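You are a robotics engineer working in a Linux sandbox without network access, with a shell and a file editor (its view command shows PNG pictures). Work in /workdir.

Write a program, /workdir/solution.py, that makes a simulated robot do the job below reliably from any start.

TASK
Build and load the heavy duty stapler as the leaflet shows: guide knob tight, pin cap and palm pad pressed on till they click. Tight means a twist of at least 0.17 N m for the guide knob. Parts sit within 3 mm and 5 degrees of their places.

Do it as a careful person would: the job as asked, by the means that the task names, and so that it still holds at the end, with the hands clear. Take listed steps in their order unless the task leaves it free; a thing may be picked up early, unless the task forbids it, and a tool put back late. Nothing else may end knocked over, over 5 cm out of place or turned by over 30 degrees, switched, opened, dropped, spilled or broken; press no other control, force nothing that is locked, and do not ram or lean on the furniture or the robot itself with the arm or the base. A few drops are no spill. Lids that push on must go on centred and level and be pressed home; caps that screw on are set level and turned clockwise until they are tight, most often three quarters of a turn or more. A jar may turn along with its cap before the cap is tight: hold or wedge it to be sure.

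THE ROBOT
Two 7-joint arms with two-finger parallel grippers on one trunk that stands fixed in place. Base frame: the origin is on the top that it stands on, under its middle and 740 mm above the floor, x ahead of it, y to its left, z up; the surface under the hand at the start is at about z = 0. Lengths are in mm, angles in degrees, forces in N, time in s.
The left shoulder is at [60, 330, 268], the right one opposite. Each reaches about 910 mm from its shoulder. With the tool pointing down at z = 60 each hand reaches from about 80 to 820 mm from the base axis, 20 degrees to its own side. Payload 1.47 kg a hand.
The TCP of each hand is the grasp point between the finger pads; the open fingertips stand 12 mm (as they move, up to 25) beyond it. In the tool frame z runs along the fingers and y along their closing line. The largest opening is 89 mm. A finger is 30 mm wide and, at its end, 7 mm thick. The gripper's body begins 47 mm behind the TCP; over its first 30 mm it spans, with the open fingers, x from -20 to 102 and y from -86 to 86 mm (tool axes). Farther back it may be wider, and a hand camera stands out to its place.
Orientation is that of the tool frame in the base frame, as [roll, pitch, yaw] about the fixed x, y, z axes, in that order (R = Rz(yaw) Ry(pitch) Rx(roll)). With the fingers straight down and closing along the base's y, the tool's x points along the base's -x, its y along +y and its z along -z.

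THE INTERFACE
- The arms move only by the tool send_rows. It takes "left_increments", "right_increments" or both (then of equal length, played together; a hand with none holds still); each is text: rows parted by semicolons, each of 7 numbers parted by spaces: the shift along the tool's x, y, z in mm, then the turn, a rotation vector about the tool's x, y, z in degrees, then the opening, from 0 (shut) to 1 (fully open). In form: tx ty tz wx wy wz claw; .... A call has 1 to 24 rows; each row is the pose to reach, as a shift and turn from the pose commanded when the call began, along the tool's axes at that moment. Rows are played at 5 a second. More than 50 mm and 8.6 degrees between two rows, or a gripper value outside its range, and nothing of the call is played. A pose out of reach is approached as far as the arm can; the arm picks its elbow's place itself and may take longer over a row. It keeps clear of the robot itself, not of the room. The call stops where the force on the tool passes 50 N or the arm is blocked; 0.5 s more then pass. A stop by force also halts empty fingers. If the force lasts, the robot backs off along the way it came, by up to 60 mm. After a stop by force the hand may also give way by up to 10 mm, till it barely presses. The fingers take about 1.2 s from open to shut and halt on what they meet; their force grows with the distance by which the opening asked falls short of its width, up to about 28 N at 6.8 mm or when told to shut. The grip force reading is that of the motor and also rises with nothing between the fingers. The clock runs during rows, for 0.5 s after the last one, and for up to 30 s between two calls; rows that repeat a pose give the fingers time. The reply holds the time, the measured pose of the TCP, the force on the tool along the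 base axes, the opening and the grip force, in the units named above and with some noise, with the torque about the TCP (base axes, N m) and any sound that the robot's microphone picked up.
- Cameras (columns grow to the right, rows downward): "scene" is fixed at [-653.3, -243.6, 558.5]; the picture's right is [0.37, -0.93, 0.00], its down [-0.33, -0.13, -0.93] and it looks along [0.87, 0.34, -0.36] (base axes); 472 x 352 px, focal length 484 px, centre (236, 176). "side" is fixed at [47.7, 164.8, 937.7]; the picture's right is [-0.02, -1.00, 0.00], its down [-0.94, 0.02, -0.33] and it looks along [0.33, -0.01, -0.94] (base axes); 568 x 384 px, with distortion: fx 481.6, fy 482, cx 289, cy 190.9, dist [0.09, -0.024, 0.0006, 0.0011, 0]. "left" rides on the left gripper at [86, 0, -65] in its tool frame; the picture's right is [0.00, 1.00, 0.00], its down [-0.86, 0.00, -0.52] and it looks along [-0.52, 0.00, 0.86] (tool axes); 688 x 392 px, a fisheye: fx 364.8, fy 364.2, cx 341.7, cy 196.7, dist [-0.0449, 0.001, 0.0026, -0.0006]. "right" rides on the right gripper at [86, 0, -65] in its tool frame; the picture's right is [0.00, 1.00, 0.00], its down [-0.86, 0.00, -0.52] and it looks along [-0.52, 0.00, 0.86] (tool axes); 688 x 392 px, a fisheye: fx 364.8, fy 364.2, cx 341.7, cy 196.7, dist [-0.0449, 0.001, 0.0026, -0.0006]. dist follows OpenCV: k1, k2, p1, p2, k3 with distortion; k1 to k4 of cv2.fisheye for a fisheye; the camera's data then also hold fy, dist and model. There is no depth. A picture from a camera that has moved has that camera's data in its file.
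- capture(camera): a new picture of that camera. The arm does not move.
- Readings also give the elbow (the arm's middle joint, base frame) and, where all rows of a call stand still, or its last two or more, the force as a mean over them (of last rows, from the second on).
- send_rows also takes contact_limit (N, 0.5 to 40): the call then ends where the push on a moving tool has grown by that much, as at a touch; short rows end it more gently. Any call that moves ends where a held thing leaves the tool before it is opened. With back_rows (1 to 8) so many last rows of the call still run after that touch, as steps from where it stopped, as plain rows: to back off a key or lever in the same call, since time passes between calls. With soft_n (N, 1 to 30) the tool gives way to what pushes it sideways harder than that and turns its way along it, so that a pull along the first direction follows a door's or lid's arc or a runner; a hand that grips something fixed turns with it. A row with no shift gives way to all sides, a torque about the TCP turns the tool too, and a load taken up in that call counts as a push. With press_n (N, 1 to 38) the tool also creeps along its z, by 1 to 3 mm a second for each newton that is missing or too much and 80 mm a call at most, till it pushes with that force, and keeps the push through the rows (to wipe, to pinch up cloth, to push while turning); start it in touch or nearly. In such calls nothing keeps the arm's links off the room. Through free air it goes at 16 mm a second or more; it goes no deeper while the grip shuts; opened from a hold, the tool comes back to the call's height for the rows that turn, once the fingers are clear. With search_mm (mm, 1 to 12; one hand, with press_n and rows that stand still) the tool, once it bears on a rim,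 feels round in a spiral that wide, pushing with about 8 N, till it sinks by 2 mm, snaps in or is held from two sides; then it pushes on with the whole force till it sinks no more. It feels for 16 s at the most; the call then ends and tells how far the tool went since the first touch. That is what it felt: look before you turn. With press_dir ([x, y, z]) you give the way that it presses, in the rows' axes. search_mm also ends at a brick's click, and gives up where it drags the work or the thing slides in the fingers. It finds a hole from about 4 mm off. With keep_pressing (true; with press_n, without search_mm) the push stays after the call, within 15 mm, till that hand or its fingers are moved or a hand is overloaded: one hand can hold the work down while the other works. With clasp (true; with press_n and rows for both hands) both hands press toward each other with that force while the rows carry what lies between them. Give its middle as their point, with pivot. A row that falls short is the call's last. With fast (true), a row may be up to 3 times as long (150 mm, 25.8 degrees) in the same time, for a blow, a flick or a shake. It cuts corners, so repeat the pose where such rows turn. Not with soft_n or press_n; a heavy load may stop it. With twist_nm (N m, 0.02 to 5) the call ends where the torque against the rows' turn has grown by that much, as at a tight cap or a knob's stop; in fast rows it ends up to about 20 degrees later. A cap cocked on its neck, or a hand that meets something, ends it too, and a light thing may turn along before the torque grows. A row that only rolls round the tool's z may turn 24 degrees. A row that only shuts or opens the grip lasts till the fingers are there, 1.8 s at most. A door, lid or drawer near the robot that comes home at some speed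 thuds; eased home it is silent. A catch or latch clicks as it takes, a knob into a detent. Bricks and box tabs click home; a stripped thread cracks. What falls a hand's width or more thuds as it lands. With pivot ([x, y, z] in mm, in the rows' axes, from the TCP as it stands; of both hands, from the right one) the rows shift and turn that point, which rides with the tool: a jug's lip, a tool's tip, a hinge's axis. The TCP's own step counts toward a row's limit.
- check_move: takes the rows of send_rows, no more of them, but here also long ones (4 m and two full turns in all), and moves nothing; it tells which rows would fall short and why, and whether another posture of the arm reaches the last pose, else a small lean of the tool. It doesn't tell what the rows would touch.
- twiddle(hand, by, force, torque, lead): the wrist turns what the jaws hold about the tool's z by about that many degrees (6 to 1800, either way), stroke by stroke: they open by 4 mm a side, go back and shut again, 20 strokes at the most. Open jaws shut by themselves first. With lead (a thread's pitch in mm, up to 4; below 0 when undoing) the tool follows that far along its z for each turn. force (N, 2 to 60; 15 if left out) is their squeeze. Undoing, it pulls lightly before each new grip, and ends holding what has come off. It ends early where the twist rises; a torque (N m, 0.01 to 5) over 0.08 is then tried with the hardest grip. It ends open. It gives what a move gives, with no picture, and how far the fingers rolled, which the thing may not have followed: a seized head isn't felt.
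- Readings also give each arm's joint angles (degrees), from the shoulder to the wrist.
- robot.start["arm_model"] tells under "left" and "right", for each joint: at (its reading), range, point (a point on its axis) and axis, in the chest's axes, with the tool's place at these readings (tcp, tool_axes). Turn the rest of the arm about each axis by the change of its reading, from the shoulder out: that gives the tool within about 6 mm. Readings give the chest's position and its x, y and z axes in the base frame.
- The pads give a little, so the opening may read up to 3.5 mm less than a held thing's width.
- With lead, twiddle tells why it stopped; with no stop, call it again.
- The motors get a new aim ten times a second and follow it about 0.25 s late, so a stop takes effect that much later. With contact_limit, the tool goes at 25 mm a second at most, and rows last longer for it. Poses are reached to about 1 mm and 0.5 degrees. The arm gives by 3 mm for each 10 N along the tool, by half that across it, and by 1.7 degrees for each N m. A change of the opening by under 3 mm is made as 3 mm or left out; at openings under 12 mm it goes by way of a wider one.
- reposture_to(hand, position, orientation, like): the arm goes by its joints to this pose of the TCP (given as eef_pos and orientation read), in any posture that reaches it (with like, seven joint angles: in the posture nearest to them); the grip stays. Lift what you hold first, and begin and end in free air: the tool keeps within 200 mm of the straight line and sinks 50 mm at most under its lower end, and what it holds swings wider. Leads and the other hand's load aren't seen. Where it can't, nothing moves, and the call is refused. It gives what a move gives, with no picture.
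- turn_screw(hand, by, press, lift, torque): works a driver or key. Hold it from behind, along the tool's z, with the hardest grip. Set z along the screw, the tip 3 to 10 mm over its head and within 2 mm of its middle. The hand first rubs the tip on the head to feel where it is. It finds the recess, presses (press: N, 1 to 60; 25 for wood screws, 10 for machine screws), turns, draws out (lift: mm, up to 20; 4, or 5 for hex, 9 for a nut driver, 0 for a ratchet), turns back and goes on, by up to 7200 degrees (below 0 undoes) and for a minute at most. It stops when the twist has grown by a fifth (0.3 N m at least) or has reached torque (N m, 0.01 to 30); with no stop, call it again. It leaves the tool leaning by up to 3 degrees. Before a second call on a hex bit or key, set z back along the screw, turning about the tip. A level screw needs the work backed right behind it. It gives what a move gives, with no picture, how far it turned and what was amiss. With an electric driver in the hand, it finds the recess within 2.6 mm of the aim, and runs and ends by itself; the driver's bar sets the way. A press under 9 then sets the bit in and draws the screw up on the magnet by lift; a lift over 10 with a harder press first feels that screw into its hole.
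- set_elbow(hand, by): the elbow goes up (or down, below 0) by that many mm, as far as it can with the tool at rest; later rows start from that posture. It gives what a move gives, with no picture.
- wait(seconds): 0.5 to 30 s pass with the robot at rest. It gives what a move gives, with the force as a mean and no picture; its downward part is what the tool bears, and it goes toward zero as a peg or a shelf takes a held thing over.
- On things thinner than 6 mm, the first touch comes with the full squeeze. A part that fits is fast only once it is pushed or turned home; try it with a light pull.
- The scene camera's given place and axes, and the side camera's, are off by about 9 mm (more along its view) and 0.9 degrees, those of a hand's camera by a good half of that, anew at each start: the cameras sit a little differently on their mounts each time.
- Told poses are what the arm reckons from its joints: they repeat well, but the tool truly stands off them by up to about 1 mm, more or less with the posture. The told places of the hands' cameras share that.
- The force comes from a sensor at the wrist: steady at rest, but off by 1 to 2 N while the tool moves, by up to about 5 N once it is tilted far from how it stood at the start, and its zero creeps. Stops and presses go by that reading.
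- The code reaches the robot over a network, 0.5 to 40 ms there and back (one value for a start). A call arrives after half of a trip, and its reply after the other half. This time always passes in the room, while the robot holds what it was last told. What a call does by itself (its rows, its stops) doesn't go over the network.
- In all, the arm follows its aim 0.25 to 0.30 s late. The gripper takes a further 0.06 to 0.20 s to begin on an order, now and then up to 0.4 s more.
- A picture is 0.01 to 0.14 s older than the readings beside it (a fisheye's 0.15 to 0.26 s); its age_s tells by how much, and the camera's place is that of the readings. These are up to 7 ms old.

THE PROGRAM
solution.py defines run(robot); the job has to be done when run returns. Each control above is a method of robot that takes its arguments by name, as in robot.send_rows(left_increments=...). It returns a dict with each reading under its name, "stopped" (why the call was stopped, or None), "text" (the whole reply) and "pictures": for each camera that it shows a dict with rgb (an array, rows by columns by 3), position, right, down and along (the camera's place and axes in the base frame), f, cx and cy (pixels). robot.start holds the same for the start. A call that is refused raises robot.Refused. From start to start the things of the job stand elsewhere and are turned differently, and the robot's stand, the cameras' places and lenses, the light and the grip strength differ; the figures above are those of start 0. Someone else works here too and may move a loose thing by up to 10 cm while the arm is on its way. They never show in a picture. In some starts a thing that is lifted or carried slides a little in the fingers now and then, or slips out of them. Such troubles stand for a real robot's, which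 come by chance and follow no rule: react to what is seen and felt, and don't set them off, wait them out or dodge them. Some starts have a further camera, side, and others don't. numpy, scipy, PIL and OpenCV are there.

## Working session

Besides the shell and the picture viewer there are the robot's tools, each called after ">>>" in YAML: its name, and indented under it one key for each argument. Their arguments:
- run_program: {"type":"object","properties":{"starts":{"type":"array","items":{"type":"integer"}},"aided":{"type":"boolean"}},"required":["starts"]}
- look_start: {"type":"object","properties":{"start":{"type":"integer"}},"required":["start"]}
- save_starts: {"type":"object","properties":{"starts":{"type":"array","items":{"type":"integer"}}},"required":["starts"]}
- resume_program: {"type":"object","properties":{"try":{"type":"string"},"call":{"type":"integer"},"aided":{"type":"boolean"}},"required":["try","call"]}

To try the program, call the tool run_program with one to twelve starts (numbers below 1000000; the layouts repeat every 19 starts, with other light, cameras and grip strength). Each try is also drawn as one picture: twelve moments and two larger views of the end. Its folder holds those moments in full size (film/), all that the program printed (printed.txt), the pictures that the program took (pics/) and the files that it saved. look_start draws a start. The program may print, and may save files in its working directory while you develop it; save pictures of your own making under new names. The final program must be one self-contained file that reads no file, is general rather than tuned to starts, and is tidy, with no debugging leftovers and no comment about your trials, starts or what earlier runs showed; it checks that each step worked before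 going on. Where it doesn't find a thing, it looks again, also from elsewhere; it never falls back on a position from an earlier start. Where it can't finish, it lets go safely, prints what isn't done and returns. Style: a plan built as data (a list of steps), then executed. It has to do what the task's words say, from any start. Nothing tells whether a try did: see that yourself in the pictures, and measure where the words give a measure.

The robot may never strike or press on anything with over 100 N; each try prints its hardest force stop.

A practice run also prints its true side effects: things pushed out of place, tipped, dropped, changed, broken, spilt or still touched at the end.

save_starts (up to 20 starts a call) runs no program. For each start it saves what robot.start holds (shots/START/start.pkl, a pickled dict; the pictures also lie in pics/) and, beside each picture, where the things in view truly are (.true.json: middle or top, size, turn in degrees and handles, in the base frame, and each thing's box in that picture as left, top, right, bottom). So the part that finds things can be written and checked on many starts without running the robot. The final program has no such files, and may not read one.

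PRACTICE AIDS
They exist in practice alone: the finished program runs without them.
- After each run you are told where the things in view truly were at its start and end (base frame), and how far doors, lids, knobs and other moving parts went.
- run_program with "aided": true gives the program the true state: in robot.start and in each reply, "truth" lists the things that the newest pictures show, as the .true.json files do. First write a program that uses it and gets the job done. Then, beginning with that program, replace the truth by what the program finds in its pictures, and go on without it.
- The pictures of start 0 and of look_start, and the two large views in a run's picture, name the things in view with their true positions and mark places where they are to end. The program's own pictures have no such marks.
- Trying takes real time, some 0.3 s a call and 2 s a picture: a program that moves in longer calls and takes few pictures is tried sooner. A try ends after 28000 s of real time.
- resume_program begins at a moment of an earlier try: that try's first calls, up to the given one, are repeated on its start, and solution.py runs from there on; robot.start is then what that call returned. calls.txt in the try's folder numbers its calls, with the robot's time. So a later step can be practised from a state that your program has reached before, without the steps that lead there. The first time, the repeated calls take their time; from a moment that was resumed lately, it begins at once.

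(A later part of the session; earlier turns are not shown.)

```bash
cd /workdir && sed -n 520,1000p solution.py
```

```text
        """Play rows; tells whether they ran to their end rather than to a touch or twist that was asked for."""
        self.call("send_rows", **arguments)
        return not self.readings["stopped"]

    def nudge(self, *steps, **limits):
        return self.send(**self.rows(steps, self.pose), **limits)

    def move(self, *goals, pace=20, **limits):
        """Go through these poses in straight lines, by `pace` mm a row at the most."""
        path = [self.pose]
        for goal in goals:
            start, step = path[-1], step_between(path[-1], goal)
            count = int(max(norm(step[:3]) / pace, norm(step[3:]) / 8)) + 1
            path += [nudged(start, step * (k + 1) / count) for k in range(count)]
        path += path[-1:] * 2
        return all(self.send(**self.rows([step_between(path[k], p) for p in path[k + 1:k + 25]], path[k]), **limits)
                   for k in range(0, len(path) - 1, 24))

    def grip(self, opening):
        self.opening, self.held_width = min(opening, OPEN), None
        self.nudge(np.zeros(6))

    def weigh(self):
        self.call("wait", seconds=0.6)
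        self.tare = self.tare + self.wrench

    def reposture(self, goal, joints):
        goal = BENCH @ goal
        self.call("reposture_to", hand=self.name, position=goal[:3, 3].tolist(), like=joints.tolist(),
                  orientation=Rotation.from_matrix(goal[:3, :3]).as_euler("xyz", degrees=True).tolist())

    def travel(self, goal, bodies, load=None):
        """Go to a pose in free air, no higher over the bodies than needed.  load: points of a held thing.

        The tool swings as the joints take it or, if there is no room for that, keeps to a straight line.
        """
        width = round(self.width)
        points = np.vstack([hand_skin(width, width)[::2]] + ([] if load is None else [load]))
        for straight, height in itertools.product((False, True), range(0, 420, 20)):
            start, end = raised(self.pose, height), raised(goal, height)
            if 0 < height < min(start[2, 3], end[2, 3]):
                continue
            first, last = self.arm.solve(start, self.joints), self.arm.posture(end)
            if first is None or last is None:
                continue
            sweep = np.abs(last - first).max()
            by_joints = load is None and sweep > 25 and not straight
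            sag = 50 if by_joints else 15 if sweep > 12 else 0
            postures = np.linspace(first, last, int(sweep / 3) + 2)
            path = np.array([self.arm.chain(joints)[0] for joints in postures])
            if straight:
                path[:, :3, 3] = np.linspace(start[:3, 3], end[:3, 3], len(path))
                postures = list(map(self.arm.solve, path, postures))
            if (clearance(np.vstack([apply(p, points) for p in path]) - sag * Z, bodies, 8).min() < 8
                    or not all(self.arm.is_clear(joints, bodies) for joints in postures[2:-2])):
                continue
            if by_joints:
                if start[2, 3] > self.pose[2, 3]:
                    self.move(start, pace=30)
                self.reposture(end, last)
                self.call("wait", seconds=0.5)
                return self.move(goal) if end[2, 3] > goal[2, 3] else None
            return self.move(start, *path[1:-1], end, goal, pace=25)
        raise NoWay("there is no free way for the hand")


def press(pushes, most, done=lambda: False):
    """Let each hand push along its direction, ever harder up to `most`, till done; it gives way sideways.

    With `most` at zero the hands ease off instead.  Tells whether it was done.
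    """
    held = {hand: hand.pose for hand in pushes}
    lead, patience = next(iter(pushes)), 3 if most else 1
    for _ in range(60):
        loads = [-hand.wrench[:3] @ way for hand, way in pushes.items()]
        wanted = max(min(min(loads) + 5, most), min(loads) - 10)
        misses = {hand: hand.wrench[:3] + wanted * way for hand, way in pushes.items()}
        patience -= wanted == most and max(map(norm, misses.values())) < 2.5
        if patience <= 0:
            break
        rows = {}
        for hand, miss in misses.items():
            rows |= hand.rows([np.r_[0.28 * miss, 0.6 * turn_of(held[hand] @ inv(hand.pose))]] * 3, hand.pose)
        lead.send(**rows)
        if done():
            return True
    return False


# ---------------------------------------------------------------- pictures

def tones_of(rgb):
    """For each pixel, the logarithms of red over green, of green over blue, and of green."""
    level = np.log(cv2.GaussianBlur(rgb.astype(np.float32), (0, 0), 1.0) + 4)
    return level @ np.float32([[1, -1, 0], [0, 1, -1], [0, 1, 0]]).T


# A pixel has a paint as far as each weighted sum of its tones, less the table's, has gone from one bound to the other.
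PAINTS = {
    "grey": [((0.55, 0.83, 0), -0.08, -0.2), ((0, 1, 0), -0.7, -0.5)],
    "black": [((0.3, 0.5, 1), -0.5, -0.9), ((1, 0, 0), 0.2, 0.1), ((0, 1, 0), 0.4, 0.2), ((0, 1, 0), -0.7, -0.5)],
    "blue": [((0, 1, 0), -0.42, -0.6)],
    "yellow": [((-3, 1, 0), 0.12, 0.3), ((0, 1, 0), 0.2, 0.4)],
    "copper": [((1, -0.3, 0), 0.03, 0.08), ((1, 0, 0), 0.02, 0.08), ((1, -0.4, 0), 0.32, 0.22)],
    "orange": [((1, -0.4, 0), 0.17, 0.3), ((1, -1, 0), 0.85, 0.65)],
    "red": [((1, -1, 0), 0.5, 0.75), ((1, 0, 0), 0.3, 0.45)],
    "board": [((1, -0.5, 0), 0.0, -0.03), ((0, 1, 0), -0.2, -0.1)],
}
PAINTS["steel"] = PAINTS["grey"]
LOOK_ALIKES = [{"grey", "steel", "black"}, {"copper", "orange"}, {"orange", "red"}]


class Camera:
    """A hand camera: its pose in the tool frame and the table's tones, both found as the job goes on."""

    def __init__(self, picture, tool):
        axes = Rotation.from_matrix(np.c_[picture["right"], picture["down"], picture["along"]]).as_matrix()
        self.mount = self.told = inv(tool) @ TO_BENCH @ pose(picture["position"], axes)
        self.focal = np.array([picture["f"], picture["fy"]])
        self.centre = np.array([picture["cx"], picture["cy"]])
        self.distortion = np.r_[picture["dist"][::-1], 1]
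        self.size = np.array(picture["rgb"].shape[1::-1])
        self.table = np.zeros(2, np.float32)
        spots = (np.dstack(np.meshgrid(*[np.arange(0, n, 2) for n in self.size])) + 0.01 - self.centre) / self.focal
        thetas = np.linspace(0, 1.6, 200)
        theta = np.interp(norm(spots, axis=2), thetas * np.polyval(self.distortion, thetas ** 2), thetas)
        self.rays = np.float32(np.dstack([unit(spots) * np.sin(theta)[..., None], np.cos(theta)]))

    def project(self, points):
        off_axis = np.hypot(points[..., 0], points[..., 1]) + 1e-9
        theta = np.arctan2(off_axis, points[..., 2])
        scale = theta * np.polyval(self.distortion, np.minimum(theta, 1.6) ** 2) / off_axis
        return self.centre + self.focal * points[..., :2] * scale[..., None]


class View:
    """A picture, with the pose and opening that the hand had."""

    def __init__(self, camera, rgb, tool, opening):
        self.camera, self.rgb, self.tool, self.opening = camera, rgb, tool, opening
        self.fingers = fingers(round(opening, 1))
        level = cv2.GaussianBlur(rgb.astype(np.float32), (0, 0), 0.7)
        channels = level @ np.float32([[1, 1, 1], [3.5, -3.5, 0], [1.5, 1.5, -3]]).T / 3
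        self.slopes = [cv2.Sobel(channels, -1, 1 - k, k, scale=1 / 8) for k in (0, 1)]
        self.grain = np.median(norm(self.slopes[0][::3, ::3], axis=2))
        self.paints, self.patches, self.taken = {}, {}, {}
        self.known_edges = np.zeros(rgb.shape[:2], np.uint8)
        self.depth = np.full(camera.rays.shape[:2], np.inf, np.float32)

    @property
    def frame(self):
        return self.tool @ self.camera.mount

    @property
    def eye(self):
        return self.frame[:3, 3]

    def project(self, points):
        return self.camera.project(apply(inv(self.frame), points))

    def painted(self, paint):
        """For each pixel, from -1 to 1: how surely it has that paint."""
        if paint not in self.paints:
            tones = tones_of(self.rgb)
            tones[..., :2] -= self.camera.table
            some = tones[::4, ::4].reshape(-1, 3)
            tones[..., 2] -= np.median(some[np.argsort(norm(some[:, :2], axis=1))[:len(some) // 3], 2])
            self.paints[paint] = np.float16(2 * np.prod([np.clip((tones @ np.float32(weights) - a) / (b - a), 0, 1)
                                                         for weights, a, b in PAINTS[paint]], axis=0) - 1)
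        return self.paints[paint]

    def draw(self, shape, place):
        """For each solid in view: its paint, a window of the picture at half size, and its depths there."""
        back = inv(place) @ self.frame
        for solid in shape.solids:
            pixels = self.project(apply(place, solid.frame)) / 2
            low, high = np.int32(np.clip([pixels.min(0) - 1, pixels.max(0) + 2], 0, self.camera.size // 2))
            if np.all(low < high):
                window = np.s_[low[1]:high[1], low[0]:high[0]]
                rays = self.camera.rays[window] @ np.float32(back[:3, :3].T)
                yield solid.paint, window, solid.depths(back[:3, 3], rays)

    def strokes(self, shape, place):
        """The ends, in the picture, of short lines along the shape's edges."""
        points, tangents = shape.outline(apply(inv(place), self.eye))[:2]
        ends = points[:, None] + 0.6 * shape.spacing * np.reshape(SIDES, (2, 1)) * tangents[:, None]
        return np.int32(self.project(apply(place, ends)).round())

    def among(self, bodies):
        """This view, knowing what the fingers and these (shape, pose) pairs cover of it."""
        view = copy.copy(self)
        view.known_edges, layers = self.known_edges.copy(), defaultdict(self.depth.copy)
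        for shape, place in [(self.fingers, self.tool), *bodies]:
            key = id(shape), (inv(place) @ self.frame).tobytes()
            if key not in self.patches:
                self.patches[key] = list(self.draw(shape, place)), list(self.strokes(shape, place))
            patches, strokes = self.patches[key]
            cv2.polylines(view.known_edges, strokes, False, 1, 3)
            for paint, window, depths in patches:
                layers[paint][window] = np.minimum(layers[paint][window], depths + 12 * (paint == "board"))
        depth = np.min(list(layers.values()), axis=0)
        view.depth = cv2.erode(depth, None)
        view.taken = {paint: cv2.dilate(np.uint8(layer < depth + 1), None) > 0 for paint, layer in layers.items()}
        return view

    def sees(self, points):
        """Which points are in sight, and their columns and rows."""
        pixels = np.int32(self.project(points).round())
        inside = np.clip(pixels, 4, self.camera.size - 5)
        columns, rows = inside.T
        near = norm(points - self.eye, axis=1) < self.depth[rows // 2, columns // 2] + 4
        return np.all(pixels == inside, axis=1) & near, columns, rows

    @cached_property
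    def busy(self):
        """For each pixel, 1 if it lies among sharp edges that no known body accounts for, and -1 if not."""
        slope = np.hypot(*(slope[..., 0] for slope in self.slopes))
        edges = (slope > 2 + 1.5 * np.median(slope)) & (cv2.dilate(self.known_edges, None) == 0)
        disc = cv2.getStructuringElement(cv2.MORPH_ELLIPSE, (31, 31))
        return 2 * np.float32(cv2.morphologyEx(np.uint8(edges), cv2.MORPH_CLOSE, disc)) - 1

    def votes(self, points, paint, by_edges=False):
        """How surely each point is in front of that paint, and whether the view can tell.

        In front of a known body of like paint it can only tell by strange edges.
        """
        seen, columns, rows = self.sees(points)
        values = np.float32(self.painted(paint)[rows, columns])
        for other, mask in self.taken.items():
            alike = other == paint or any({other, paint} <= paints for paints in LOOK_ALIKES)
            if alike and by_edges:
                values = np.where(mask[rows // 2, columns // 2], self.busy[rows, columns], values)
            elif alike or other is None:
                seen &= ~mask[rows // 2, columns // 2]
        return values * seen, seen

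    def stripes(self, shape, place):
        """For each of the shape's striped spots that is in sight, from 0 to 1: how clearly it shows stripes."""
        eye, rows = apply(inv(place), self.eye), shape.stripes
        rows = rows[(dot(rows[:, 3:6], unit(eye - rows[:, :3])) > 0.3) & self.sees(apply(place, rows[:, :3]))[0]]
        lines = self.project(apply(place, rows[:, None, :3] + np.arange(-3, 4)[:, None] * rows[:, None, 6:]))
        along = unit(lines[:, -1:] - lines[:, :1])
        slopes = np.dstack([ndimage.map_coordinates(slope[..., 0], (lines[..., 1], lines[..., 0]), order=1)
                            for slope in self.slopes])
        across, beside = dot(slopes, along), dot(slopes, along[..., ::-1] * (1, -1))
        power = np.maximum(np.minimum(across.max(1), -across.min(1)) - np.abs(beside).mean(1) - 0.7 * self.grain, 0)
        return power / (power + 4)

    def edge_geometry(self, points, tangents):
        """For edge samples: pixel, normal in the picture, and pixels moved along it for each mm."""
        pixels = self.project(points)
        along = unit(self.project(points + 0.1 * tangents) - pixels)
        normals = along[..., ::-1] * (1, -1)
        across = unit(np.cross(points - self.eye, tangents))
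        rate = dot(self.project(points + 0.1 * across) - pixels, normals) / 0.1
        return pixels, normals, across * rate[..., None]

    def match_edges(self, shape, place, spread):
        """Look for the shape's edges within about `spread` pixels of where they should be."""
        points, tangents, lengths, contour = shape.outline(apply(inv(place), self.eye))
        points, tangents = apply(place, points), tangents @ place[:3, :3].T
        seen, columns, rows = self.sees(points)
        lengths = lengths * np.where(self.known_edges[rows, columns], 0.15, 1)
        if seen.sum() < 4:
            return None
        pixels, normals, rates = self.edge_geometry(points[seen], tangents[seen])
        along = normals[:, ::-1] * (1, -1)
        offsets = np.arange(-round(5 * spread) - 2, round(5 * spread) + 3) / 2
        lines = np.vstack([(pixels + k * along)[:, None] + offsets[:, None] * normals[:, None] for k in (-1.5, 0, 1.5)])
        dx, dy = (cv2.remap(slope, np.float32(lines), None, cv2.INTER_LINEAR).reshape(3, len(pixels), -1, 3).mean(0)
                  for slope in self.slopes)
        across, beside = (norm(dx * d[:, :1, None] + dy * d[:, 1:, None], axis=2) for d in (normals, along))
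        before, here, after = across[:, :-2], across[:, 1:-1], across[:, 2:]
        power = np.maximum(here - 1.5 * beside[:, 1:-1] - 0.7 * self.grain, 0) * (here > before) * (here >= after)
        found = offsets[1:-1] + 0.25 * np.clip((after - before) / np.maximum(2 * here - before - after, 1e-6), -1, 1)
        strength = power / (power + 4)
        best = np.arange(len(found)), np.argmax(strength * np.exp(-0.5 * (found / spread) ** 2), axis=1)
        foreshortening = norm(np.cross(unit(points[seen] - self.eye), tangents[seen]), axis=1)
        return Matches(points[seen], rates, found[best], strength[best], lengths[seen] * foreshortening, contour[seen])


@dataclass
class Matches:
    points: np.ndarray
    rates: np.ndarray
    offsets: np.ndarray
    strengths: np.ndarray
    lengths: np.ndarray
    contour: np.ndarray

    def weights(self, spread):
        return (self.strengths * self.lengths * np.where(self.contour, 1, 0.4)
                / (1 + (self.offsets / (0.6 * spread)) ** 2) ** 2)

    def jacobian(self, centre):
        """Pixels moved for each mm and degree by which the points are nudged about a centre."""
        return np.c_[self.rates, np.radians(np.cross(self.points - centre, self.rates))]


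def fit(shape, place, views, leeway, spreads=(4, 3, 2, 1.5, 1.2), pivot=None):
    """Move the shape till its edges lie on those in the views.

    leeway tells how far it may go, in mm and degrees, along and about the axes of the pivot.
    """
    start = pose(place[:3, 3]) if pivot is None else pivot
    axes = np.kron(np.eye(2), start[:3, :3])
    prior = axes @ np.diag(3.0 / np.square(leeway)) @ axes.T
    pivot, local = start, inv(start) @ place
    for spread in spreads:
        left, right = prior.copy(), prior @ step_between(pivot, start)
        for view in views:
            matches = view.match_edges(shape, pivot @ local, spread)
            if matches:
                jacobian = matches.jacobian(pivot[:3, 3])
                weighted = jacobian.T * matches.weights(spread)
                left, right = left + weighted @ jacobian, right + weighted @ matches.offsets
        pivot = nudged(pivot, np.linalg.solve(left, right))
    return pivot @ local


def fit_fingers(camera, views):
    """Shift the camera's mount till the fingers fit what stays dark in all views."""
    still = View(camera, np.sort([view.rgb for view in views], axis=0)[-2], np.eye(4), views[0].opening)
    camera.mount = camera.told
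    points, normals = still.fingers.faces[still.fingers.probes, :3], still.fingers.faces[still.fingers.probes, 3:]
    halo = points + 4 * normals
    halo = halo[~still.fingers.hides(2 * halo - still.eye, still.eye, 1.0)]
    offset = max(grid(*[np.arange(-20, 21, 2)] * 3),
                 key=lambda o: still.votes(points + o, "black")[0].mean() - still.votes(halo + o, "black")[0].mean())
    camera.mount = inv(fit(still.fingers, pose(offset), [still], (5, 5, 5, 0.002, 0.002, 0.002))) @ camera.told


def fit_mount(camera, views, base, spreads):
    """Adjust the camera's mount and the place of the stapler's base on the table till both fit all views."""
    base = on_table(base)
    for spread in spreads:
        left = np.diag(np.r_[spread ** 2 * np.repeat([1, 50], 3), 1, 1, 1e9, 1e9, 1e9, 30])
        right = left @ np.r_[step_between(camera.mount, camera.told), np.zeros(6)]
        for view in views:
            for shape, place in ((BASE, base), (view.fingers, view.tool)):
                matches = view.match_edges(shape, place, spread if shape is BASE else min(spread, 3))
                if matches:
                    jacobian = np.c_[-matches.jacobian(view.eye) @ np.kron(np.eye(2), view.tool[:3, :3]),
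                                     matches.jacobian(base[:3, 3]) * (shape is BASE)]
                    weighted = jacobian.T * matches.weights(spread) * (1 if shape is BASE else 0.2)
                    left, right = left + weighted @ jacobian, right + weighted @ matches.offsets
        step = np.linalg.solve(left, right)
        camera.mount, base = nudged(camera.mount, step[:6]), nudged(base, step[6:])
    return base


# ---------------------------------------------------------------- finding things

FREE = np.array([5, 5, 5, 10, 10, 10.0])
LEVEL = np.array([5, 5, 5, 0.02, 0.02, 10])
SURFACES = (0.0, 8.0, 18.0)
PROBES = 80


def mark_of(sighting):
    return sighting[0]


def agreement(shape, place, views):
    """A mark of about 1 for a good match: are the shape's edges seen, and its paints in its outline but not round it?

    In front of something of like paint, the edges count for the paint too.  Stripes must show where they are due.
    """
    edges, inside, outside = np.array([0, shape.radius / 2]), np.array([0, 0, 10.0]), np.array([0, 10.0])
    stripes = []
    points, normals = shape.faces[shape.probes, :3], shape.faces[shape.probes, 3:]
    halo, paints = points + (4 + shape.radius / 15) * normals, shape.paints[shape.probes]
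    for view in views:
        matches = view.match_edges(shape, place, 1.2)
        if matches:
            weights = matches.lengths * np.where(matches.contour, 1, 0.3)
            edges += weights @ (matches.strengths * np.exp(-0.5 * matches.offsets ** 2)), weights.sum()
        eye = apply(inv(place), view.eye)
        sight = unit(eye - points)
        facing = dot(normals, sight)
        mirrors_table = (paints == "steel") & ((2 * facing[:, None] * normals - sight) @ place[2, :3] < 0)
        shown = (facing > 0.1) & ~mirrors_table & ~shape.hides(points, eye)
        beside = ~shape.hides(2 * halo - eye, eye, 2.0)
        in_sight = view.sees(apply(place, points))[0]
        for paint in set(paints):
            k = shown & (paints == paint)
            votes, told = view.votes(apply(place, points[k]), paint)
            inside += np.array([votes, in_sight[k] & ~told, np.where(in_sight[k], 1, 0.15)]) @ facing[k]
            votes, told = view.votes(apply(place, halo[beside & (paints == paint)]), paint)
            outside += np.maximum(votes, 0).sum(), told.sum()
        if len(shape.stripes):
            stripes += list(view.stripes(shape, place))
    edges = edges[0] / edges[1]
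    if len(stripes) > 5:
        edges = min(edges + 0.7 * np.mean(stripes), 0.1 + 3 * np.mean(stripes))
    return edges + (0.5 * inside[0] + 0.8 * edges * inside[1]) / inside[2] - 0.7 * outside[0] / outside[1]


class Volume:
    """A box of voxels, each holding how far the views agree that it has one of the shape's paints."""

    def __init__(self, shape, views, low, high, step, by_edges=False):
        self.low, self.step = np.asarray(low, float), step
        axes = [np.arange(a, b, step) for a, b in zip(low, high)]
        self.size, points = np.array([len(a) for a in axes]), grid(*axes)
        paints = list(dict.fromkeys(shape.paints[shape.probes]))
        self.layers = []
        for paint in paints:
            total, count = sum(np.array(view.votes(points, paint, by_edges)) for view in views)
            self.layers.append(ndimage.gaussian_filter(((total - 0.5) / (count + 1)).reshape(self.size), 0.7))
        self.layers = np.array(self.layers)
        k = shape.probes[np.linspace(0, len(shape.probes) - 1, PROBES).astype(int)]
        halo = shape.faces[k, :3] + 14 * shape.faces[k, 3:]
        self.outside, self.normals = shape.distance(halo) > 10, shape.faces[k, 3:]
        self.probes = np.vstack([shape.faces[k, :3], halo])
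        self.layer = np.array([paints.index(p) for p in shape.paints[np.r_[k, k]]])

    def peaks(self, radius, count):
        """The middles of the most marked blobs of about that radius."""
        sigma = np.clip(radius / 4, 3, 10) / self.step
        smooth = ndimage.gaussian_filter(np.maximum(self.layers[0] + 0.4, 0), (sigma, sigma, min(sigma, 1)))
        smooth -= 0.7 * ndimage.uniform_filter(smooth, (round(12 * sigma), round(12 * sigma), 1))
        top = smooth.max(2)
        spots = np.argwhere(top == ndimage.maximum_filter(top, round(4 * sigma) + 1))
        heights = top[tuple(spots.T)]
        spots = spots[np.argsort(-heights)[:min(count, max(1, np.sum(heights > 0.3 * heights.max())))]]
        return self.low + self.step * np.c_[spots, smooth.argmax(2)[tuple(spots.T)]]

    def values(self, places):
        points = self.probes @ places[:, :3, :3].transpose(0, 2, 1) + places[:, None, :3, 3]
        i, j, k = np.clip(np.int32((points - self.low) / self.step + 0.5), 0, self.size - 1).transpose(2, 0, 1)
        values = np.where(points[..., 2] > -2, self.layers[self.layer, i, j, k], -1)
        sideways = self.outside & (np.abs(places[:, 2, :3] @ self.normals.T) < 0.6)
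        return values[:, :PROBES].mean(1) - 0.4 * (values[:, PROBES:] * sideways).sum(1) / (sideways.sum(1) + 0.1)

    def climb(self, places, strides, chance):
        """Let each pose wander uphill in ever smaller steps; gives the poses and their values."""
        values = self.values(places)
        for scale in np.geomspace(1, 0.08, 70):
            steps, trials = chance.normal(size=(len(places), 6)) * strides * scale, places.copy()
            trials[:, :3, 3] += steps[:, :3]
            trials[:, :3, :3] = Rotation.from_rotvec(steps[:, 3:], degrees=True).as_matrix() @ places[:, :3, :3]
            new = self.values(trials)
            places, values = np.where((new > values)[:, None, None], trials, places), np.maximum(new, values)
        return places, values


def mix_ups(shape):
    """Changes of pose in a shape's own frame: turned over, moved along or about an axis, swung about an end."""
    strides = np.diag(np.r_[np.clip((shape.high - shape.low) / 10, 2.5, 4), [min(12, 300 / shape.radius)] * 3])
    changes = [nudged(np.eye(4), k * stride) for k in (1, -1, 2.5, -2.5) for stride in strides]
    flips = [turn(180 * axis) for axis in (X, Y, Z)]
    if shape.long:
        waist = shape.skin[np.abs(shape.skin[:, 1]) < 15, 2]
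        flips += [shift(z=waist.min() + waist.max()) @ flip for flip in flips[:2]]
        changes += [shift(y=s * y) @ flip for flip in HALF_TURNS for y in range(8, 25, 4) for s in SIDES]
        changes += [shift(y=end) @ turn(a * axis) @ shift(y=-end)
                    for end in (-120, 120) for axis in (X, Z) for a in (2, -2, 5, -5)]
    return [*flips, *changes, *flips]


class Search:
    """The search for one shape in some views, among known bodies.  A sighting is a (mark, pose) pair."""

    def __init__(self, shape, views, bodies, tumbles=True):
        self.shape, self.bodies, self.tumbles = shape, bodies, tumbles
        self.views = [view.among(bodies) for view in views]
        self.chance = np.random.default_rng(0)

    def judge(self, guess, leeway, spreads=(4, 3, 2, 1.5, 1.2)):
        """Fit the shape from a guess and mark the result; one that floats, sinks in or lies oddly loses."""
        place = fit(self.shape, guess, self.views, leeway, spreads)
        gap = abs(clearance(apply(place, self.shape.skin), self.bodies).min()) * self.tumbles
        return (agreement(self.shape, place, self.views) - 0.03 * np.clip(gap - 1.5, 0, 15) - 0.06 * (leeway is FREE)
                + 0.02 * place[2, :3] @ self.shape.ups[0]), place

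    def guesses(self, volume, spot):
        """Likely poses round a spot, each with the leeway that it has."""
        shape, found = self.shape, []
        around = np.arange(-120, 121, 8) if shape.long else [-10, 0, 10]
        near = spot * (1, 1, 0) + grid(around, around, [1])
```

```bash
cd /workdir && sed -n 1000,1480p solution.py
```

```text
        near = spot * (1, 1, 0) + grid(around, around, [1])
        floors = [z for z in SURFACES if np.any(np.abs(clearance(near + z * Z, self.bodies) - 1) < 1.5)]
        lies = [(swing(up, Z), z - (shape.corners @ up).min())
                for up in shape.ups for z in (floors if self.tumbles else [0])]
        for lie, height in lies + [(swing(shape.ups[0], Z), None), (None, None)] * self.tumbles:
            if lie is None:
                places = np.array([pose(spot, axes) for axes in Rotation.random(48, self.chance).as_matrix()])
            else:
                places = np.array([pose(spot) @ turn(a * Z) @ lie for a in range(0, 360, 15)])
            if height is not None:
                places[:, 2, 3] = height
            strides = np.r_[1, 1, height is None, lie is None, lie is None, 1] * np.repeat([shape.radius / 5, 20], 3)
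            places, values = volume.climb(places, strides, self.chance)
            kept = []
            for k in np.argsort(-values):
                if len(kept) < (4 if lie is None else 2) and not any(
                        np.all(np.less(shape.apart(places[k], places[j]), (shape.radius / 4, 22))) for j in kept):
                    kept.append(k)
            found += [(values[k], places[k], FREE if lie is None else LEVEL) for k in kept]
        best = max(value for value, _, leeway in found if leeway is LEVEL)
        return [(place, leeway) for value, place, leeway in found if value > best - 0.3]

    def scan(self, low, high, step, spots, by_edges=False):
        """The best sighting at each of the likeliest spots between two corners, the best first."""
        volume = Volume(self.shape, self.views, low, high, step, by_edges)
        spreads = (9, 7, 5) * (not self.tumbles) + (4, 3, 2, 1.5, 1.2)
        return sorted((max((self.judge(*guess, spreads) for guess in self.guesses(volume, spot)), key=mark_of)
                       for spot in volume.peaks(self.shape.radius, spots)), key=mark_of, reverse=True)

    def every_way_round(self, spot):
        """Sightings at a spot for each way to lie and each heading: a squat shape's blob tells little of these."""
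        return [self.judge(pose(spot) @ turn(a * Z) @ swing(up, Z), LEVEL)
                for up in self.shape.ups for a in range(0, 360, 360 if abs(up[2]) == 1 else 20)]

    def polish(self, sighting):
        """Try to better a sighting by trying the poses that it could be mistaken for."""
        shape, best = self.shape, sighting
        for change in mix_ups(shape):
            guess = best[1] @ change
            ups = (guess[:3, :3] @ shape.twins[:, :3, :3] @ shape.ups.T).transpose(0, 2, 1).reshape(-1, 3)
            levelling = turn_of(swing(ups[np.argmax(ups[:, 2])], Z))
            if norm(levelling) < 15:
                best = max(best, self.judge(nudged(guess, np.r_[0, 0, 0, levelling]), LEVEL), key=mark_of)
            if norm(levelling) > 1.5:
                best = max(best, self.judge(guess, FREE), key=mark_of)
        return best if best[0] < sighting[0] + 0.04 else self.polish(best)


def find_leaflet(views, bodies, base):
    """The pose of the leaflet, which stands behind the stapler's base."""
    views = [view.among(bodies) for view in views]
    volume = Volume(LEAFLET, views, base[:3, 3] + (-450, 80, 2), base[:3, 3] + (450, 330, 8), 5)
    places = np.array([base @ shift(x, y) @ turn(a * Z)
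                       for x, y, a in grid(range(-200, 201, 10), range(230, 350, 5), range(-16, 17, 2))])
    return fit(LEAFLET, places[np.argmax(volume.values(places))], views, (1, 1, 0.02, 0.002, 0.002, 1), (9, 7, 5, 3, 2))


def find_corner(views, bodies):
    """The pose of the room's corner: the walls stand where the table ends, to the left and behind."""
    views, corner = [view.among(bodies) for view in views], np.zeros(3)
    reach = np.arange(0, 400, 5)
    for start, way in (((-720, 150, 0), -X), ((-760, 350, 0), Y)):
        points = start + grid(reach, range(-90, 91, 10)) @ np.array([way, np.cross(Z, way)])
        grey = sum(view.votes(points, "grey")[0] for view in views).reshape(len(reach), -1).sum(1)
        corner += (way @ start + reach[np.argmin(np.cumsum(grey))]) * way
    return pose(corner)


def find_in_fingers(shape, place, view):
    """The mark and pose of a held part that was at that pose and may have slid or swung between the pads.

    One view tells little of a swing, so that needs strong signs unless a long part's weight can bring it about.
    """
    across, up = view.tool[:3, 1], way_out(view.tool)
    skin = apply(place, shape.skin)
    gaps = view.fingers.distance(apply(inv(view.tool), skin))
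    pivot = pose(skin[gaps < gaps.min() + 1].mean(0), np.c_[np.cross(across, up), across, up])
    sightings, doubt = [], 0.01 if shape.long and abs(across[2]) < 0.5 else 0.35
    for drop, swung in grid([0, -1.5, 2, 4, 6, 9], [0, -5, 5, -11, 11, -18, 18, -27, 27]):
        moved = pivot @ shift(z=-drop) @ turn(swung * Y)
        for cost, leeway in ((0, (0.1, 0.1, 5, 0.1, 0.1, 0.1)), (doubt, (0.1, 0.1, 5, 0.1, 10, 0.1)),
                             (doubt + 0.08, (5, 0.1, 5, 0.1, 10, 3))):
            if cost or not swung:
                found = fit(shape, moved @ inv(pivot) @ place, [view], leeway, pivot=moved)
                cost += np.dot(apart(place, found), (0.004, 0.003)) + 0.05 * max((found - place)[2, 3] - 1, 0)
                sightings.append((agreement(shape, found, [view]) - cost, found))
    return max(sightings, key=mark_of)


# ---------------------------------------------------------------- choosing a grasp

# Spots of the table over which the hand can lean far: one well away from the edge, and one with room for long parts.
SAFE_SPOT, ROOMY_SPOT = (-680, -50, 0), (-640, -110, 0)
RAKE = 40.0


@dataclass
class Pinch:
    """A way to take a part: the fingers close along `across` on its `width`, round `point`.

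    depths: how far the fingertips may pass the point.  slides: how far the fingers' middle may lie beside it.
    The first of each is the best.  lean: how far the tool may turn about `across` from the direction `ahead`
    when the part is fitted; below zero, the pinch only serves to turn the part up.
    only_fits: the part could stay hanging on a finger if it were let go over the table.
    """
    point: tuple
    across: np.ndarray
    width: float
    depths: tuple
    slides: tuple = (0, -5, 5, -9, 9, -12, 12)
    lean: float = 70
    ahead: tuple = (0, 0, -1)
    rough: bool = False
    only_fits: bool = False

    def tools(self, fitting):
        """Each tool pose in the part's frame, with its cost."""
        rolls = [roll for roll in range(-170, 181, 10) if abs(roll) <= self.lean or not (fitting or self.rough)]
        for side, roll, (i, depth), slide in itertools.product(SIDES, rolls, enumerate(self.depths), self.slides):
            along = apply(turn(roll * self.across), self.ahead)
            beside = np.cross(self.across, along)
            place = self.point + (depth - reach_of(self.width)) * along + slide * beside
            yield pose(place, np.c_[side * beside, side * self.across, along]), 6 * i + abs(abs(slide) - self.slides[0])


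@dataclass
class Grasp:
    """How to take a part: the tool's pose in the part's frame, and the part's pose where it is let go."""
    cost: float
    tool: np.ndarray
    goal: np.ndarray
    width: float
    opening: float
    rough: bool


def way_out(tool):
    """The direction in which open fingers slide off what is between them: up, and back if one lies under it."""
    return unit(Z - tool[2, 1] * tool[:3, 1] - tool[2, 1] ** 2 * tool[:3, 2])


def can_back_out(tool, bodies):
    """Whether the hand, backed out from this pose and raised, is well clear of tall things such as the walls."""
    return clearance(apply(tool, hand_skin(0, OPEN)) + 40 * way_out(tool) + 120 * Z, bodies, 12).min() >= 12


def fingertip_pose(point, way, orientation):
    """The pose, so turned, at which the shut fingers' foremost edge along `way` is at that point."""
    corners = np.vstack([solid.corners for solid in fingers(0).solids if solid.paint]) @ orientation[:3, :3].T
    ahead = corners @ way
    return pose(point - corners[ahead > ahead.max() - 0.6].mean(0), orientation[:3, :3])


def awkwardness(tools, points):
    """A cost for each tool pose: for its lean, and a high one where it brings these of its points to the table."""
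    lean = angle(tools[:, :3, 2], -Z)
    low = (tools[:, 2, :3] @ points.T).min(1) + tools[:, 2, 3]
    return lean ** 2 / 100 + 4 * (tools[:, 0, 0] - tools[:, 1, 0] + 1.5) + 1000 * ((low < 1) | (lean > 92))


class Planner:
    """Chooses how to take a part from its place so that the hand is free both there and where it lets go.

    failed: poses of the tool at which it has not got hold of the part.
    """

    def __init__(self, arm, shape, place, bodies, failed):
        self.arm, self.shape, self.place, self.bodies, self.failed = arm, shape, place, bodies, failed
        self.twins = shape.twins[::10 if len(shape.twins) > 10 else 1]

    def free(self, part, tool, width, opening, more):
        if any(np.all(np.less(apart(tool, other), (12, 18))) for other in self.failed):
            return False
        points = apply(tool, hand_skin(width, opening))
        points = np.vstack([points + back * way_out(tool) for back in (0, 15, 35)])
        if clearance(points, [*self.bodies, *more, (self.shape, part)], 1.0).min() < 1:
            return False
        return (can_back_out(tool, self.bodies)
                and all(self.arm.reaches(shift(z=up) @ tool, self.bodies) for up in (0, 100)))

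    def easiest(self, parts, costs, tool, width, gaps, more=()):
        """The cheapest of a part's poses at which the hand is free: its cost, its index and the opening."""
        options = [(cost + 15 * i, k, gap) for k, cost in enumerate(costs) for i, gap in enumerate(gaps)]
        for cost, k, gap in sorted(options):
            if cost < 1000 and self.free(parts[k], parts[k] @ tool, width, min(OPEN, width + gap), more):
                return cost, k, min(OPEN, width + gap)
        return np.inf, None, None

    def best(self, pinches, goals, goal_costs=0.0, fitting=True, more=()):
        """The best grasp by which the part can be brought to one of these poses, or None.

        more: bodies that will be there by then.
        """
        sources, options, best = self.place @ self.twins, [], None
        for rank, pinch in enumerate(pinches):
            hull = Solid(hand_skin(pinch.width, pinch.width)).corners
            for tool, cost in pinch.tools(fitting):
                here = awkwardness(sources[:1 if pinch.rough else None] @ tool, hull)
                there = awkwardness(goals @ tool, hull) + goal_costs
                options.append((cost + 10 * rank, here, there, tool, pinch))
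        options.sort(key=lambda option: option[0] + option[1].min() + option[2].min())
        for cost, here, there, tool, pinch in options:
            if cost + here.min() + there.min() > (best.cost - 3 if best else 1000):
                break
            here, i, opening = self.easiest(sources, here, tool, pinch.width, (14, 7))
            there, j, _ = self.easiest(goals, there if opening else [], tool, pinch.width, (6,), more)
            if cost + here + there < (best.cost if best else 1000):
                best = Grasp(cost + here + there, self.twins[i] @ tool, goals[j] @ inv(self.twins[i]),
                             pinch.width, opening, pinch.rough)
        return best

    def rough_pinches(self):
        """Pinches across the part as it lies, the narrowest first: it may turn in them, but they get it out."""
        ways = np.array([apply(turn(a * Z), X) for a in range(0, 180, 5)]) @ self.place[:3, :3]
        spans = ways @ self.shape.corners.T
        widths, middles = np.ptp(spans, axis=1), (spans.min(1) + spans.max(1)) / 2
        return [Pinch(middles[k] * ways[k], ways[k], round(widths[k]), (4, 0, -3), lean=50,
                      ahead=-self.place[2, :3], rough=True)
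                for k in (np.argmin(widths) + np.array([0, 18, 3, -3, 15, 21, 6, -6, 12, 24, 9, 27])) % 36
                if widths[k] < 75]

    def room_at(self, points, far):
        return np.min([shape.distance(apply(inv(place), points), far=far) for shape, place in self.bodies], axis=0)

    def free_spot(self):
        """A spot on the table with room round it, as near to the best one as may be."""
        spots = grid(range(-760, -579, 20), range(-150, 251, 20), [4])
        remoteness = norm(spots - (ROOMY_SPOT if self.shape.long else SAFE_SPOT), axis=1)
        return spots[np.argmax(self.room_at(spots, 90) - 0.2 * remoteness)] * (1, 1, 0)

    def to_table(self, pinches, must_turn):
        """The best grasp to set the part on the table: the right way up, nearer to that, or else just in the open."""
        spot, upright, goals, costs = self.free_spot(), self.shape.ups[0], [], []
        must_turn = must_turn or norm(spot - self.place[:3, 3]) < 60
        now = angle(self.place[:3, :3] @ self.twins[:, :3, :3] @ upright, Z).min()
        tilts = [0 * X] + [a * axis for a in (-48, -36, -24, -12, 12, 24, 36, 48) for axis in (X, Y)]
        for up, tilt, drop in itertools.product(self.shape.ups, tilts, (0, 4, 8, 16)):
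            gain = now - angle(up, upright)
            if gain > -20:
                cost = 0 if up @ upright > 0.99 else 60 if gain > 40 else 700 if must_turn else 130
                lie = turn(tilt) @ swing(up, Z)
                place = pose(spot + (drop - apply(lie, self.shape.corners)[:, 2].min()) * Z)
                goals += [place @ turn(facing * Z) @ lie for facing in range(0, 360, 45)]
                short = angle(apply(lie, upright), Z) - angle(up, upright)
                costs += [cost + tilt @ tilt / 6 + 3 * short * (gain > 40) + 8 * drop] * 8
        outline = self.shape.skin[::len(self.shape.skin) // 60]
        useless = [self.room_at(apply(goal, outline) * (1, 1, 0), 20).min() < 20
                   or np.all(np.less(self.shape.apart(goal, self.place), (60, 40))) for goal in goals]
        return self.best([pinch for pinch in pinches if not pinch.only_fits], np.array(goals),
                         costs + 1000 * np.array(useless), fitting=False)

    def to_rake(self):
        """A pose of the shut fingertips on the part's top and a shift by which they draw it into the open, or None."""
        skin, middle = apply(self.place, self.shape.skin), self.place[:3, 3]
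        pulls = [RAKE * turn(a * Z)[:3, 0] for a in range(0, 360, 15)]
        pulls = [pull for pull in pulls
                 if clearance(swept(skin, pull) + 2.5 * Z + 0.05 * pull, self.bodies).min() > 0]
        pulls.sort(key=lambda pull: -self.room_at(middle + pull + np.outer((5, 50), Z), 90).sum())
        for forward, pull, lean, side, facing in itertools.product((0, 0.5), pulls[:4], range(0, 61, 15),
                                                                   (0, 30, -30, 60, -60), (0, 180, 90, 270)):
            top = skin[np.argmax(skin[:, 2] - 0.3 * norm((skin - middle - forward * pull)[:, :2], axis=1))]
            aim = turn((heading(pull) + side) * Z)
            tool = fingertip_pose(top + 4 * Z, -Z, aim @ turn(lean * Y) @ downward(facing))
            if (self.free(self.place, tool, 0, 0, ())
                    and self.free(shift(z=-99) @ self.place, pose(pull - 8 * Z) @ tool, 0, 0, ())):
                return tool, pull
        return None


# ---------------------------------------------------------------- what stands where

# Places of the camera from which it takes in the whole bench, each with the tool's facing and lean.
SURVEY = [((-620, 60, 330), 180, 20), ((-560, 230, 330), 180, 25), ((-420, 130, 330), 180, 15),
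          ((-200, 130, 330), 180, 28), ((-340, 230, 330), 90, 12), ((-540, 200, 330), 90, 15),
          ((-440, 40, 330), 15, 15), ((-250, 130, 330), 0, 10)]
# Places of the camera as seen from a thing that it looks at, each with the tool's lean.
CLOSE_UPS = [((80, 60, 140), 0), ((15, 0, 160), 15), ((80, -60, 140), 0), ((125, 0, 115), -20)]
FIXTURES = {"robot": ROOM, "base": BASE, "leaflet": LEAFLET, "walls": WALLS,
            "small board": SMALL_BOARD, "long board": LONG_BOARD}
# Spots of the base, each with the facing for close views of it.
ALL_SIDES = [((0, 70, 45), 180), ((0, -70, 45), 180), ((0, -70, 45), 0), ((0, 70, 45), 0)]
SURE, GOOD, LIKELY, FAINT = 0.65, 0.55, 0.4, 0.15


class Scene:
    """The poses of all things, kept up to date through one hand's camera."""

    def __init__(self, hand, parts):
        self.hand, self.shapes = hand, FIXTURES | parts
        self.camera = Camera(hand.readings["pictures"][hand.name], hand.pose)
        self.places, self.fitted, self.surveys = {"robot": TO_BENCH}, [], 0
        self.ruled_out, self.tried = {}, []

    def bodies(self, *but):
        return [(self.shapes[name], place) for name, place in self.places.items() if name not in but]

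    def search(self, name, views, more=()):
        return Search(self.shapes[name], views, [*self.bodies(name), *more], tumbles=name not in FIXTURES)

    def picture(self):
        hand = self.hand
        hand.call("wait", seconds=0.5)
        rgb = hand.robot.capture(camera=hand.name)["pictures"][hand.name]["rgb"]
        return View(self.camera, rgb, hand.pose, hand.width)

    def look(self, eye, facing, lean):
        """A view from there, or None if the hand cannot get there."""
        hand, bodies = self.hand, self.bodies()
        tool = pose(eye) @ downward(facing, lean) @ pose(-self.camera.mount[:3, 3])
        if clearance(apply(tool, hand_skin(0, OPEN)), bodies).min() < 20 or not hand.arm.reaches(tool, bodies):
            return None
        try:
            hand.travel(tool, bodies)
        except NoWay:
            return None
        if hand.opening < OPEN:
            hand.grip(OPEN)
        return self.picture()

    def close_views(self, point, facing=180):
        """Three views of a point from near by and from different sides, with about that facing."""
        views = []
        for scale, aside in sorted(grid([1, 1.2, 1.45, 1.8], [0, -30, -60, -90, -135, -180, 30, 90]),
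                                   key=lambda c: c[0] + abs(c[1]) / 300):
            for eye, lean in CLOSE_UPS:
                eye = scale * apply(turn((facing + aside) * Z), eye)
                if all(angle(eye, view.eye - point) > 24 for view in views):
                    views += filter(None, [self.look(point + eye, facing + aside, lean)])
                if len(views) == 3:
                    return views
        raise Trouble("the camera cannot get near")

    def move_base(self, place):
        change = place @ inv(self.places.setdefault("base", place))
        for name in ["base", *self.fitted]:
            self.places[name] = change @ self.places[name]

    def inspect(self, spots):
        """Close views of these spots of the base, which is measured in them; if it has been moved, it is sought."""
        for _ in range(3):
            base = self.places["base"]
            views = [view for spot, facing in spots for view in self.close_views(apply(base, spot), facing)]
            search = self.search("base", views)
            _, base = max((search.judge(base @ shift(y=y), LEVEL) for y in range(-24, 25, 8)), key=mark_of)
            if all(agreement(BASE, base, search.views[k:k + 3]) > 0.5 for k in range(0, len(views), 3)):
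                self.move_base(search.judge(base, LEVEL)[1])
                return views
            self.survey()
        raise Trouble("the base is not to be seen")

    def set_up(self, views, low, high):
        """Learn the table's colour and the camera's mount, and find the things that stay where they are."""
        table = grid(np.arange(-750, -100, 10), np.arange(-130, 0, 10), [0])
        sights = [(view, *view.among(self.bodies()).sees(table)) for view in views]
        self.camera.table = np.median(np.vstack([tones_of(view.rgb)[rows[seen], columns[seen], :2]
                                                 for view, seen, columns, rows in sights]), axis=0)
        fit_fingers(self.camera, views)
        mount = self.camera.mount
        for _, guess in self.search("base", views).scan(low, high, 6, 8):
            base = fit_mount(self.camera, views, guess, np.geomspace(8, 1.2, 14))
            if self.search("base", views).judge(base, LEVEL)[0] > SURE:
                break
            self.camera.mount = mount
        else:
            raise Trouble("the base is not to be seen")
        self.move_base(base)
        self.places["leaflet"] = find_leaflet(views, self.bodies(), base)
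        self.places["walls"] = find_corner(views, self.bodies())

    def calibrate(self, views):
        """Refine the camera's mount on close views of the base."""
        views = views + self.inspect([((0, 60, 40), 0), ((0, -40, 20), 90), ((0, -40, 20), 180)])
        self.move_base(fit_mount(self.camera, views, self.places["base"], np.geomspace(4, 1.2, 8)))

    def survey(self):
        """Look over the whole bench, each time from other places, and find whatever is not where it was."""
        aside = apply(turn(130 * self.surveys * Z), (-50, 0, 25)) * min(self.surveys, 1)
        margin = 60 * min(self.surveys, 2)
        low, high = (-800 - margin, -170 - margin, 2), (-20, 400 + margin, 45)
        self.surveys += 1
        views = [view for eye, facing, lean in SURVEY if (view := self.look(eye + aside, facing, lean))]
        if len(views) < 4:
            raise Trouble("the camera cannot get over the bench")
        first = "base" not in self.places
        if first:
            self.set_up(views, low, high)
        else:
            search = Search(BASE, views, self.bodies("base", *self.fitted), tumbles=False)
            self.move_base(max(search.judge(self.places["base"], LEVEL), *search.scan(low, high, 6, 4), key=mark_of)[1])
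        for name in ("small board", "long board"):
            search = self.search(name, views)
            sightings = search.scan(low, high, 6, 4) + ([] if first else [search.judge(self.places[name], LEVEL)])
            board = max(sightings, key=mark_of)[1]
            self.places[name] = pose(board[:3, 3] * (1, 1, 0)) @ turn(((heading(board[:, 0]) + 90) % 180 - 90) * Z)
        loose = [name for name in self.shapes if name not in FIXTURES and name not in self.fitted]
        for name in loose:
            if name in self.places and self.search(name, views).judge(self.places[name], FREE / 50)[0] < SURE:
                del self.places[name]
        for long in (True, False):
            self.find([name for name in loose if name not in self.places and self.shapes[name].long == long],
                      views, low, np.add(high, 40 * long * Z))
        if first:
            self.calibrate(views)

    def seek(self, name, views, *where, **how):
        """The best sighting of a part, but for the spots that closer looks have ruled out."""
        search = self.search(name, views)
        for mark, place in search.scan(*where, **how):
            if all(norm(place[:3, 3] - spot) > 20 for spot in self.ruled_out.get(name, [])):
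                return search.polish((mark, place))
        return -1, place

    def find(self, names, views, low, high):
        """Find these parts; where two claim one spot, the better mark wins and the other is sought again."""
        found = {name: self.seek(name, views, low, high, 4, 5) for name in names}
        while found:
            name = max(found, key=lambda name: found[name][0])
            mark, place = found.pop(name)
            if mark > LIKELY:
                self.places[name] = place
                for other, (mark, there) in found.items():
                    gap = self.shapes[name].distance(apply(inv(place) @ there, self.shapes[other].skin)).min()
                    if mark < SURE or gap < 0:
                        found[other] = self.seek(other, views, low, high, 4, 5)

    def examine(self, name, views):
        """The mark and pose of a part, from close views of where it should be."""
        search, place = self.search(name, views), self.places[name]
        reach = np.array([1, 1, 0]) * self.shapes[name].radius + (20, 20, 30)
        sightings = [search.judge(place, leeway) for leeway in (LEVEL, FREE)]
        for _ in range(2):
            middle = place[:3, 3]
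            sightings += search.scan(np.maximum(middle - reach, (-1e4, -1e4, 1)), middle + reach,
                                     max(2, reach[0] / 40), 1, by_edges=True)
            place = max(sightings, key=mark_of)[1]
            if norm(place[:3, 3] - middle) < 15:
                break
        if self.shapes[name].squat:
            sightings += search.every_way_round(place[:3, 3])
        return search.polish(max(sightings, key=mark_of))

    def comb(self, name):
        """Search the stapler itself for a part that may have fallen on it."""
        views = self.inspect([(np.add(spot, 50 * self.shapes[name].long * Z), facing) for spot, facing in ALL_SIDES])
        corners = apply(self.places["base"], grid([-60, 60], [-160, 150], [2, 100]))
        self.places[name] = self.seek(name, views, corners.min(0), corners.max(0), 3, 5, by_edges=True)[1]

    def locate(self, name):
        """Find out just where a part is.  A doubtful sighting counts once other places were searched in vain.

        Each vain try to take the part from a spot makes a sighting there more doubtful.
        """
        sightings, self.ruled_out = [], {name: []}
        for look_about, needed in ((lambda: None, GOOD), (self.survey, 0.5), (lambda: self.comb(name), 0.45),
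                                   (self.survey, LIKELY), (self.survey, LIKELY)):
            look_about()
            if name in self.places:
                views = [view for spot in self.shapes[name].spots
                         for view in self.close_views(apply(self.places[name], spot))]
                mark, place = self.examine(name, views)
                tries = sum(norm(place[:3, 3] - spot) < 15 for spot in self.tried)
                sightings.append((LIKELY + (mark - LIKELY) * 0.6 ** tries, place))
                self.ruled_out[name].append(self.places.pop(name)[:3, 3])
            if sightings and max(sightings, key=mark_of)[0] > needed:
                self.places[name], self.ruled_out = max(sightings, key=mark_of)[1], {}
                return
        raise Trouble("it is not to be seen")


# ---------------------------------------------------------------- the work

PARKED = TO_BENCH @ shift(180, -240, 540) @ downward(180)
CLEAR_HEIGHT = 300.0
SHUT_HAND = Shape([Solid(hand_skin(0, 0))], spacing=50.0)
CHEEKS = Pinch((0, 118, 70), X, 46.4, (12,), (0,), lean=20)
TIGHT, FIRM_TWIST = 0.17, 0.24
HARDEST_PRESS = 43.0
MOST_TROUBLES = 12


@dataclass(eq=False)
```

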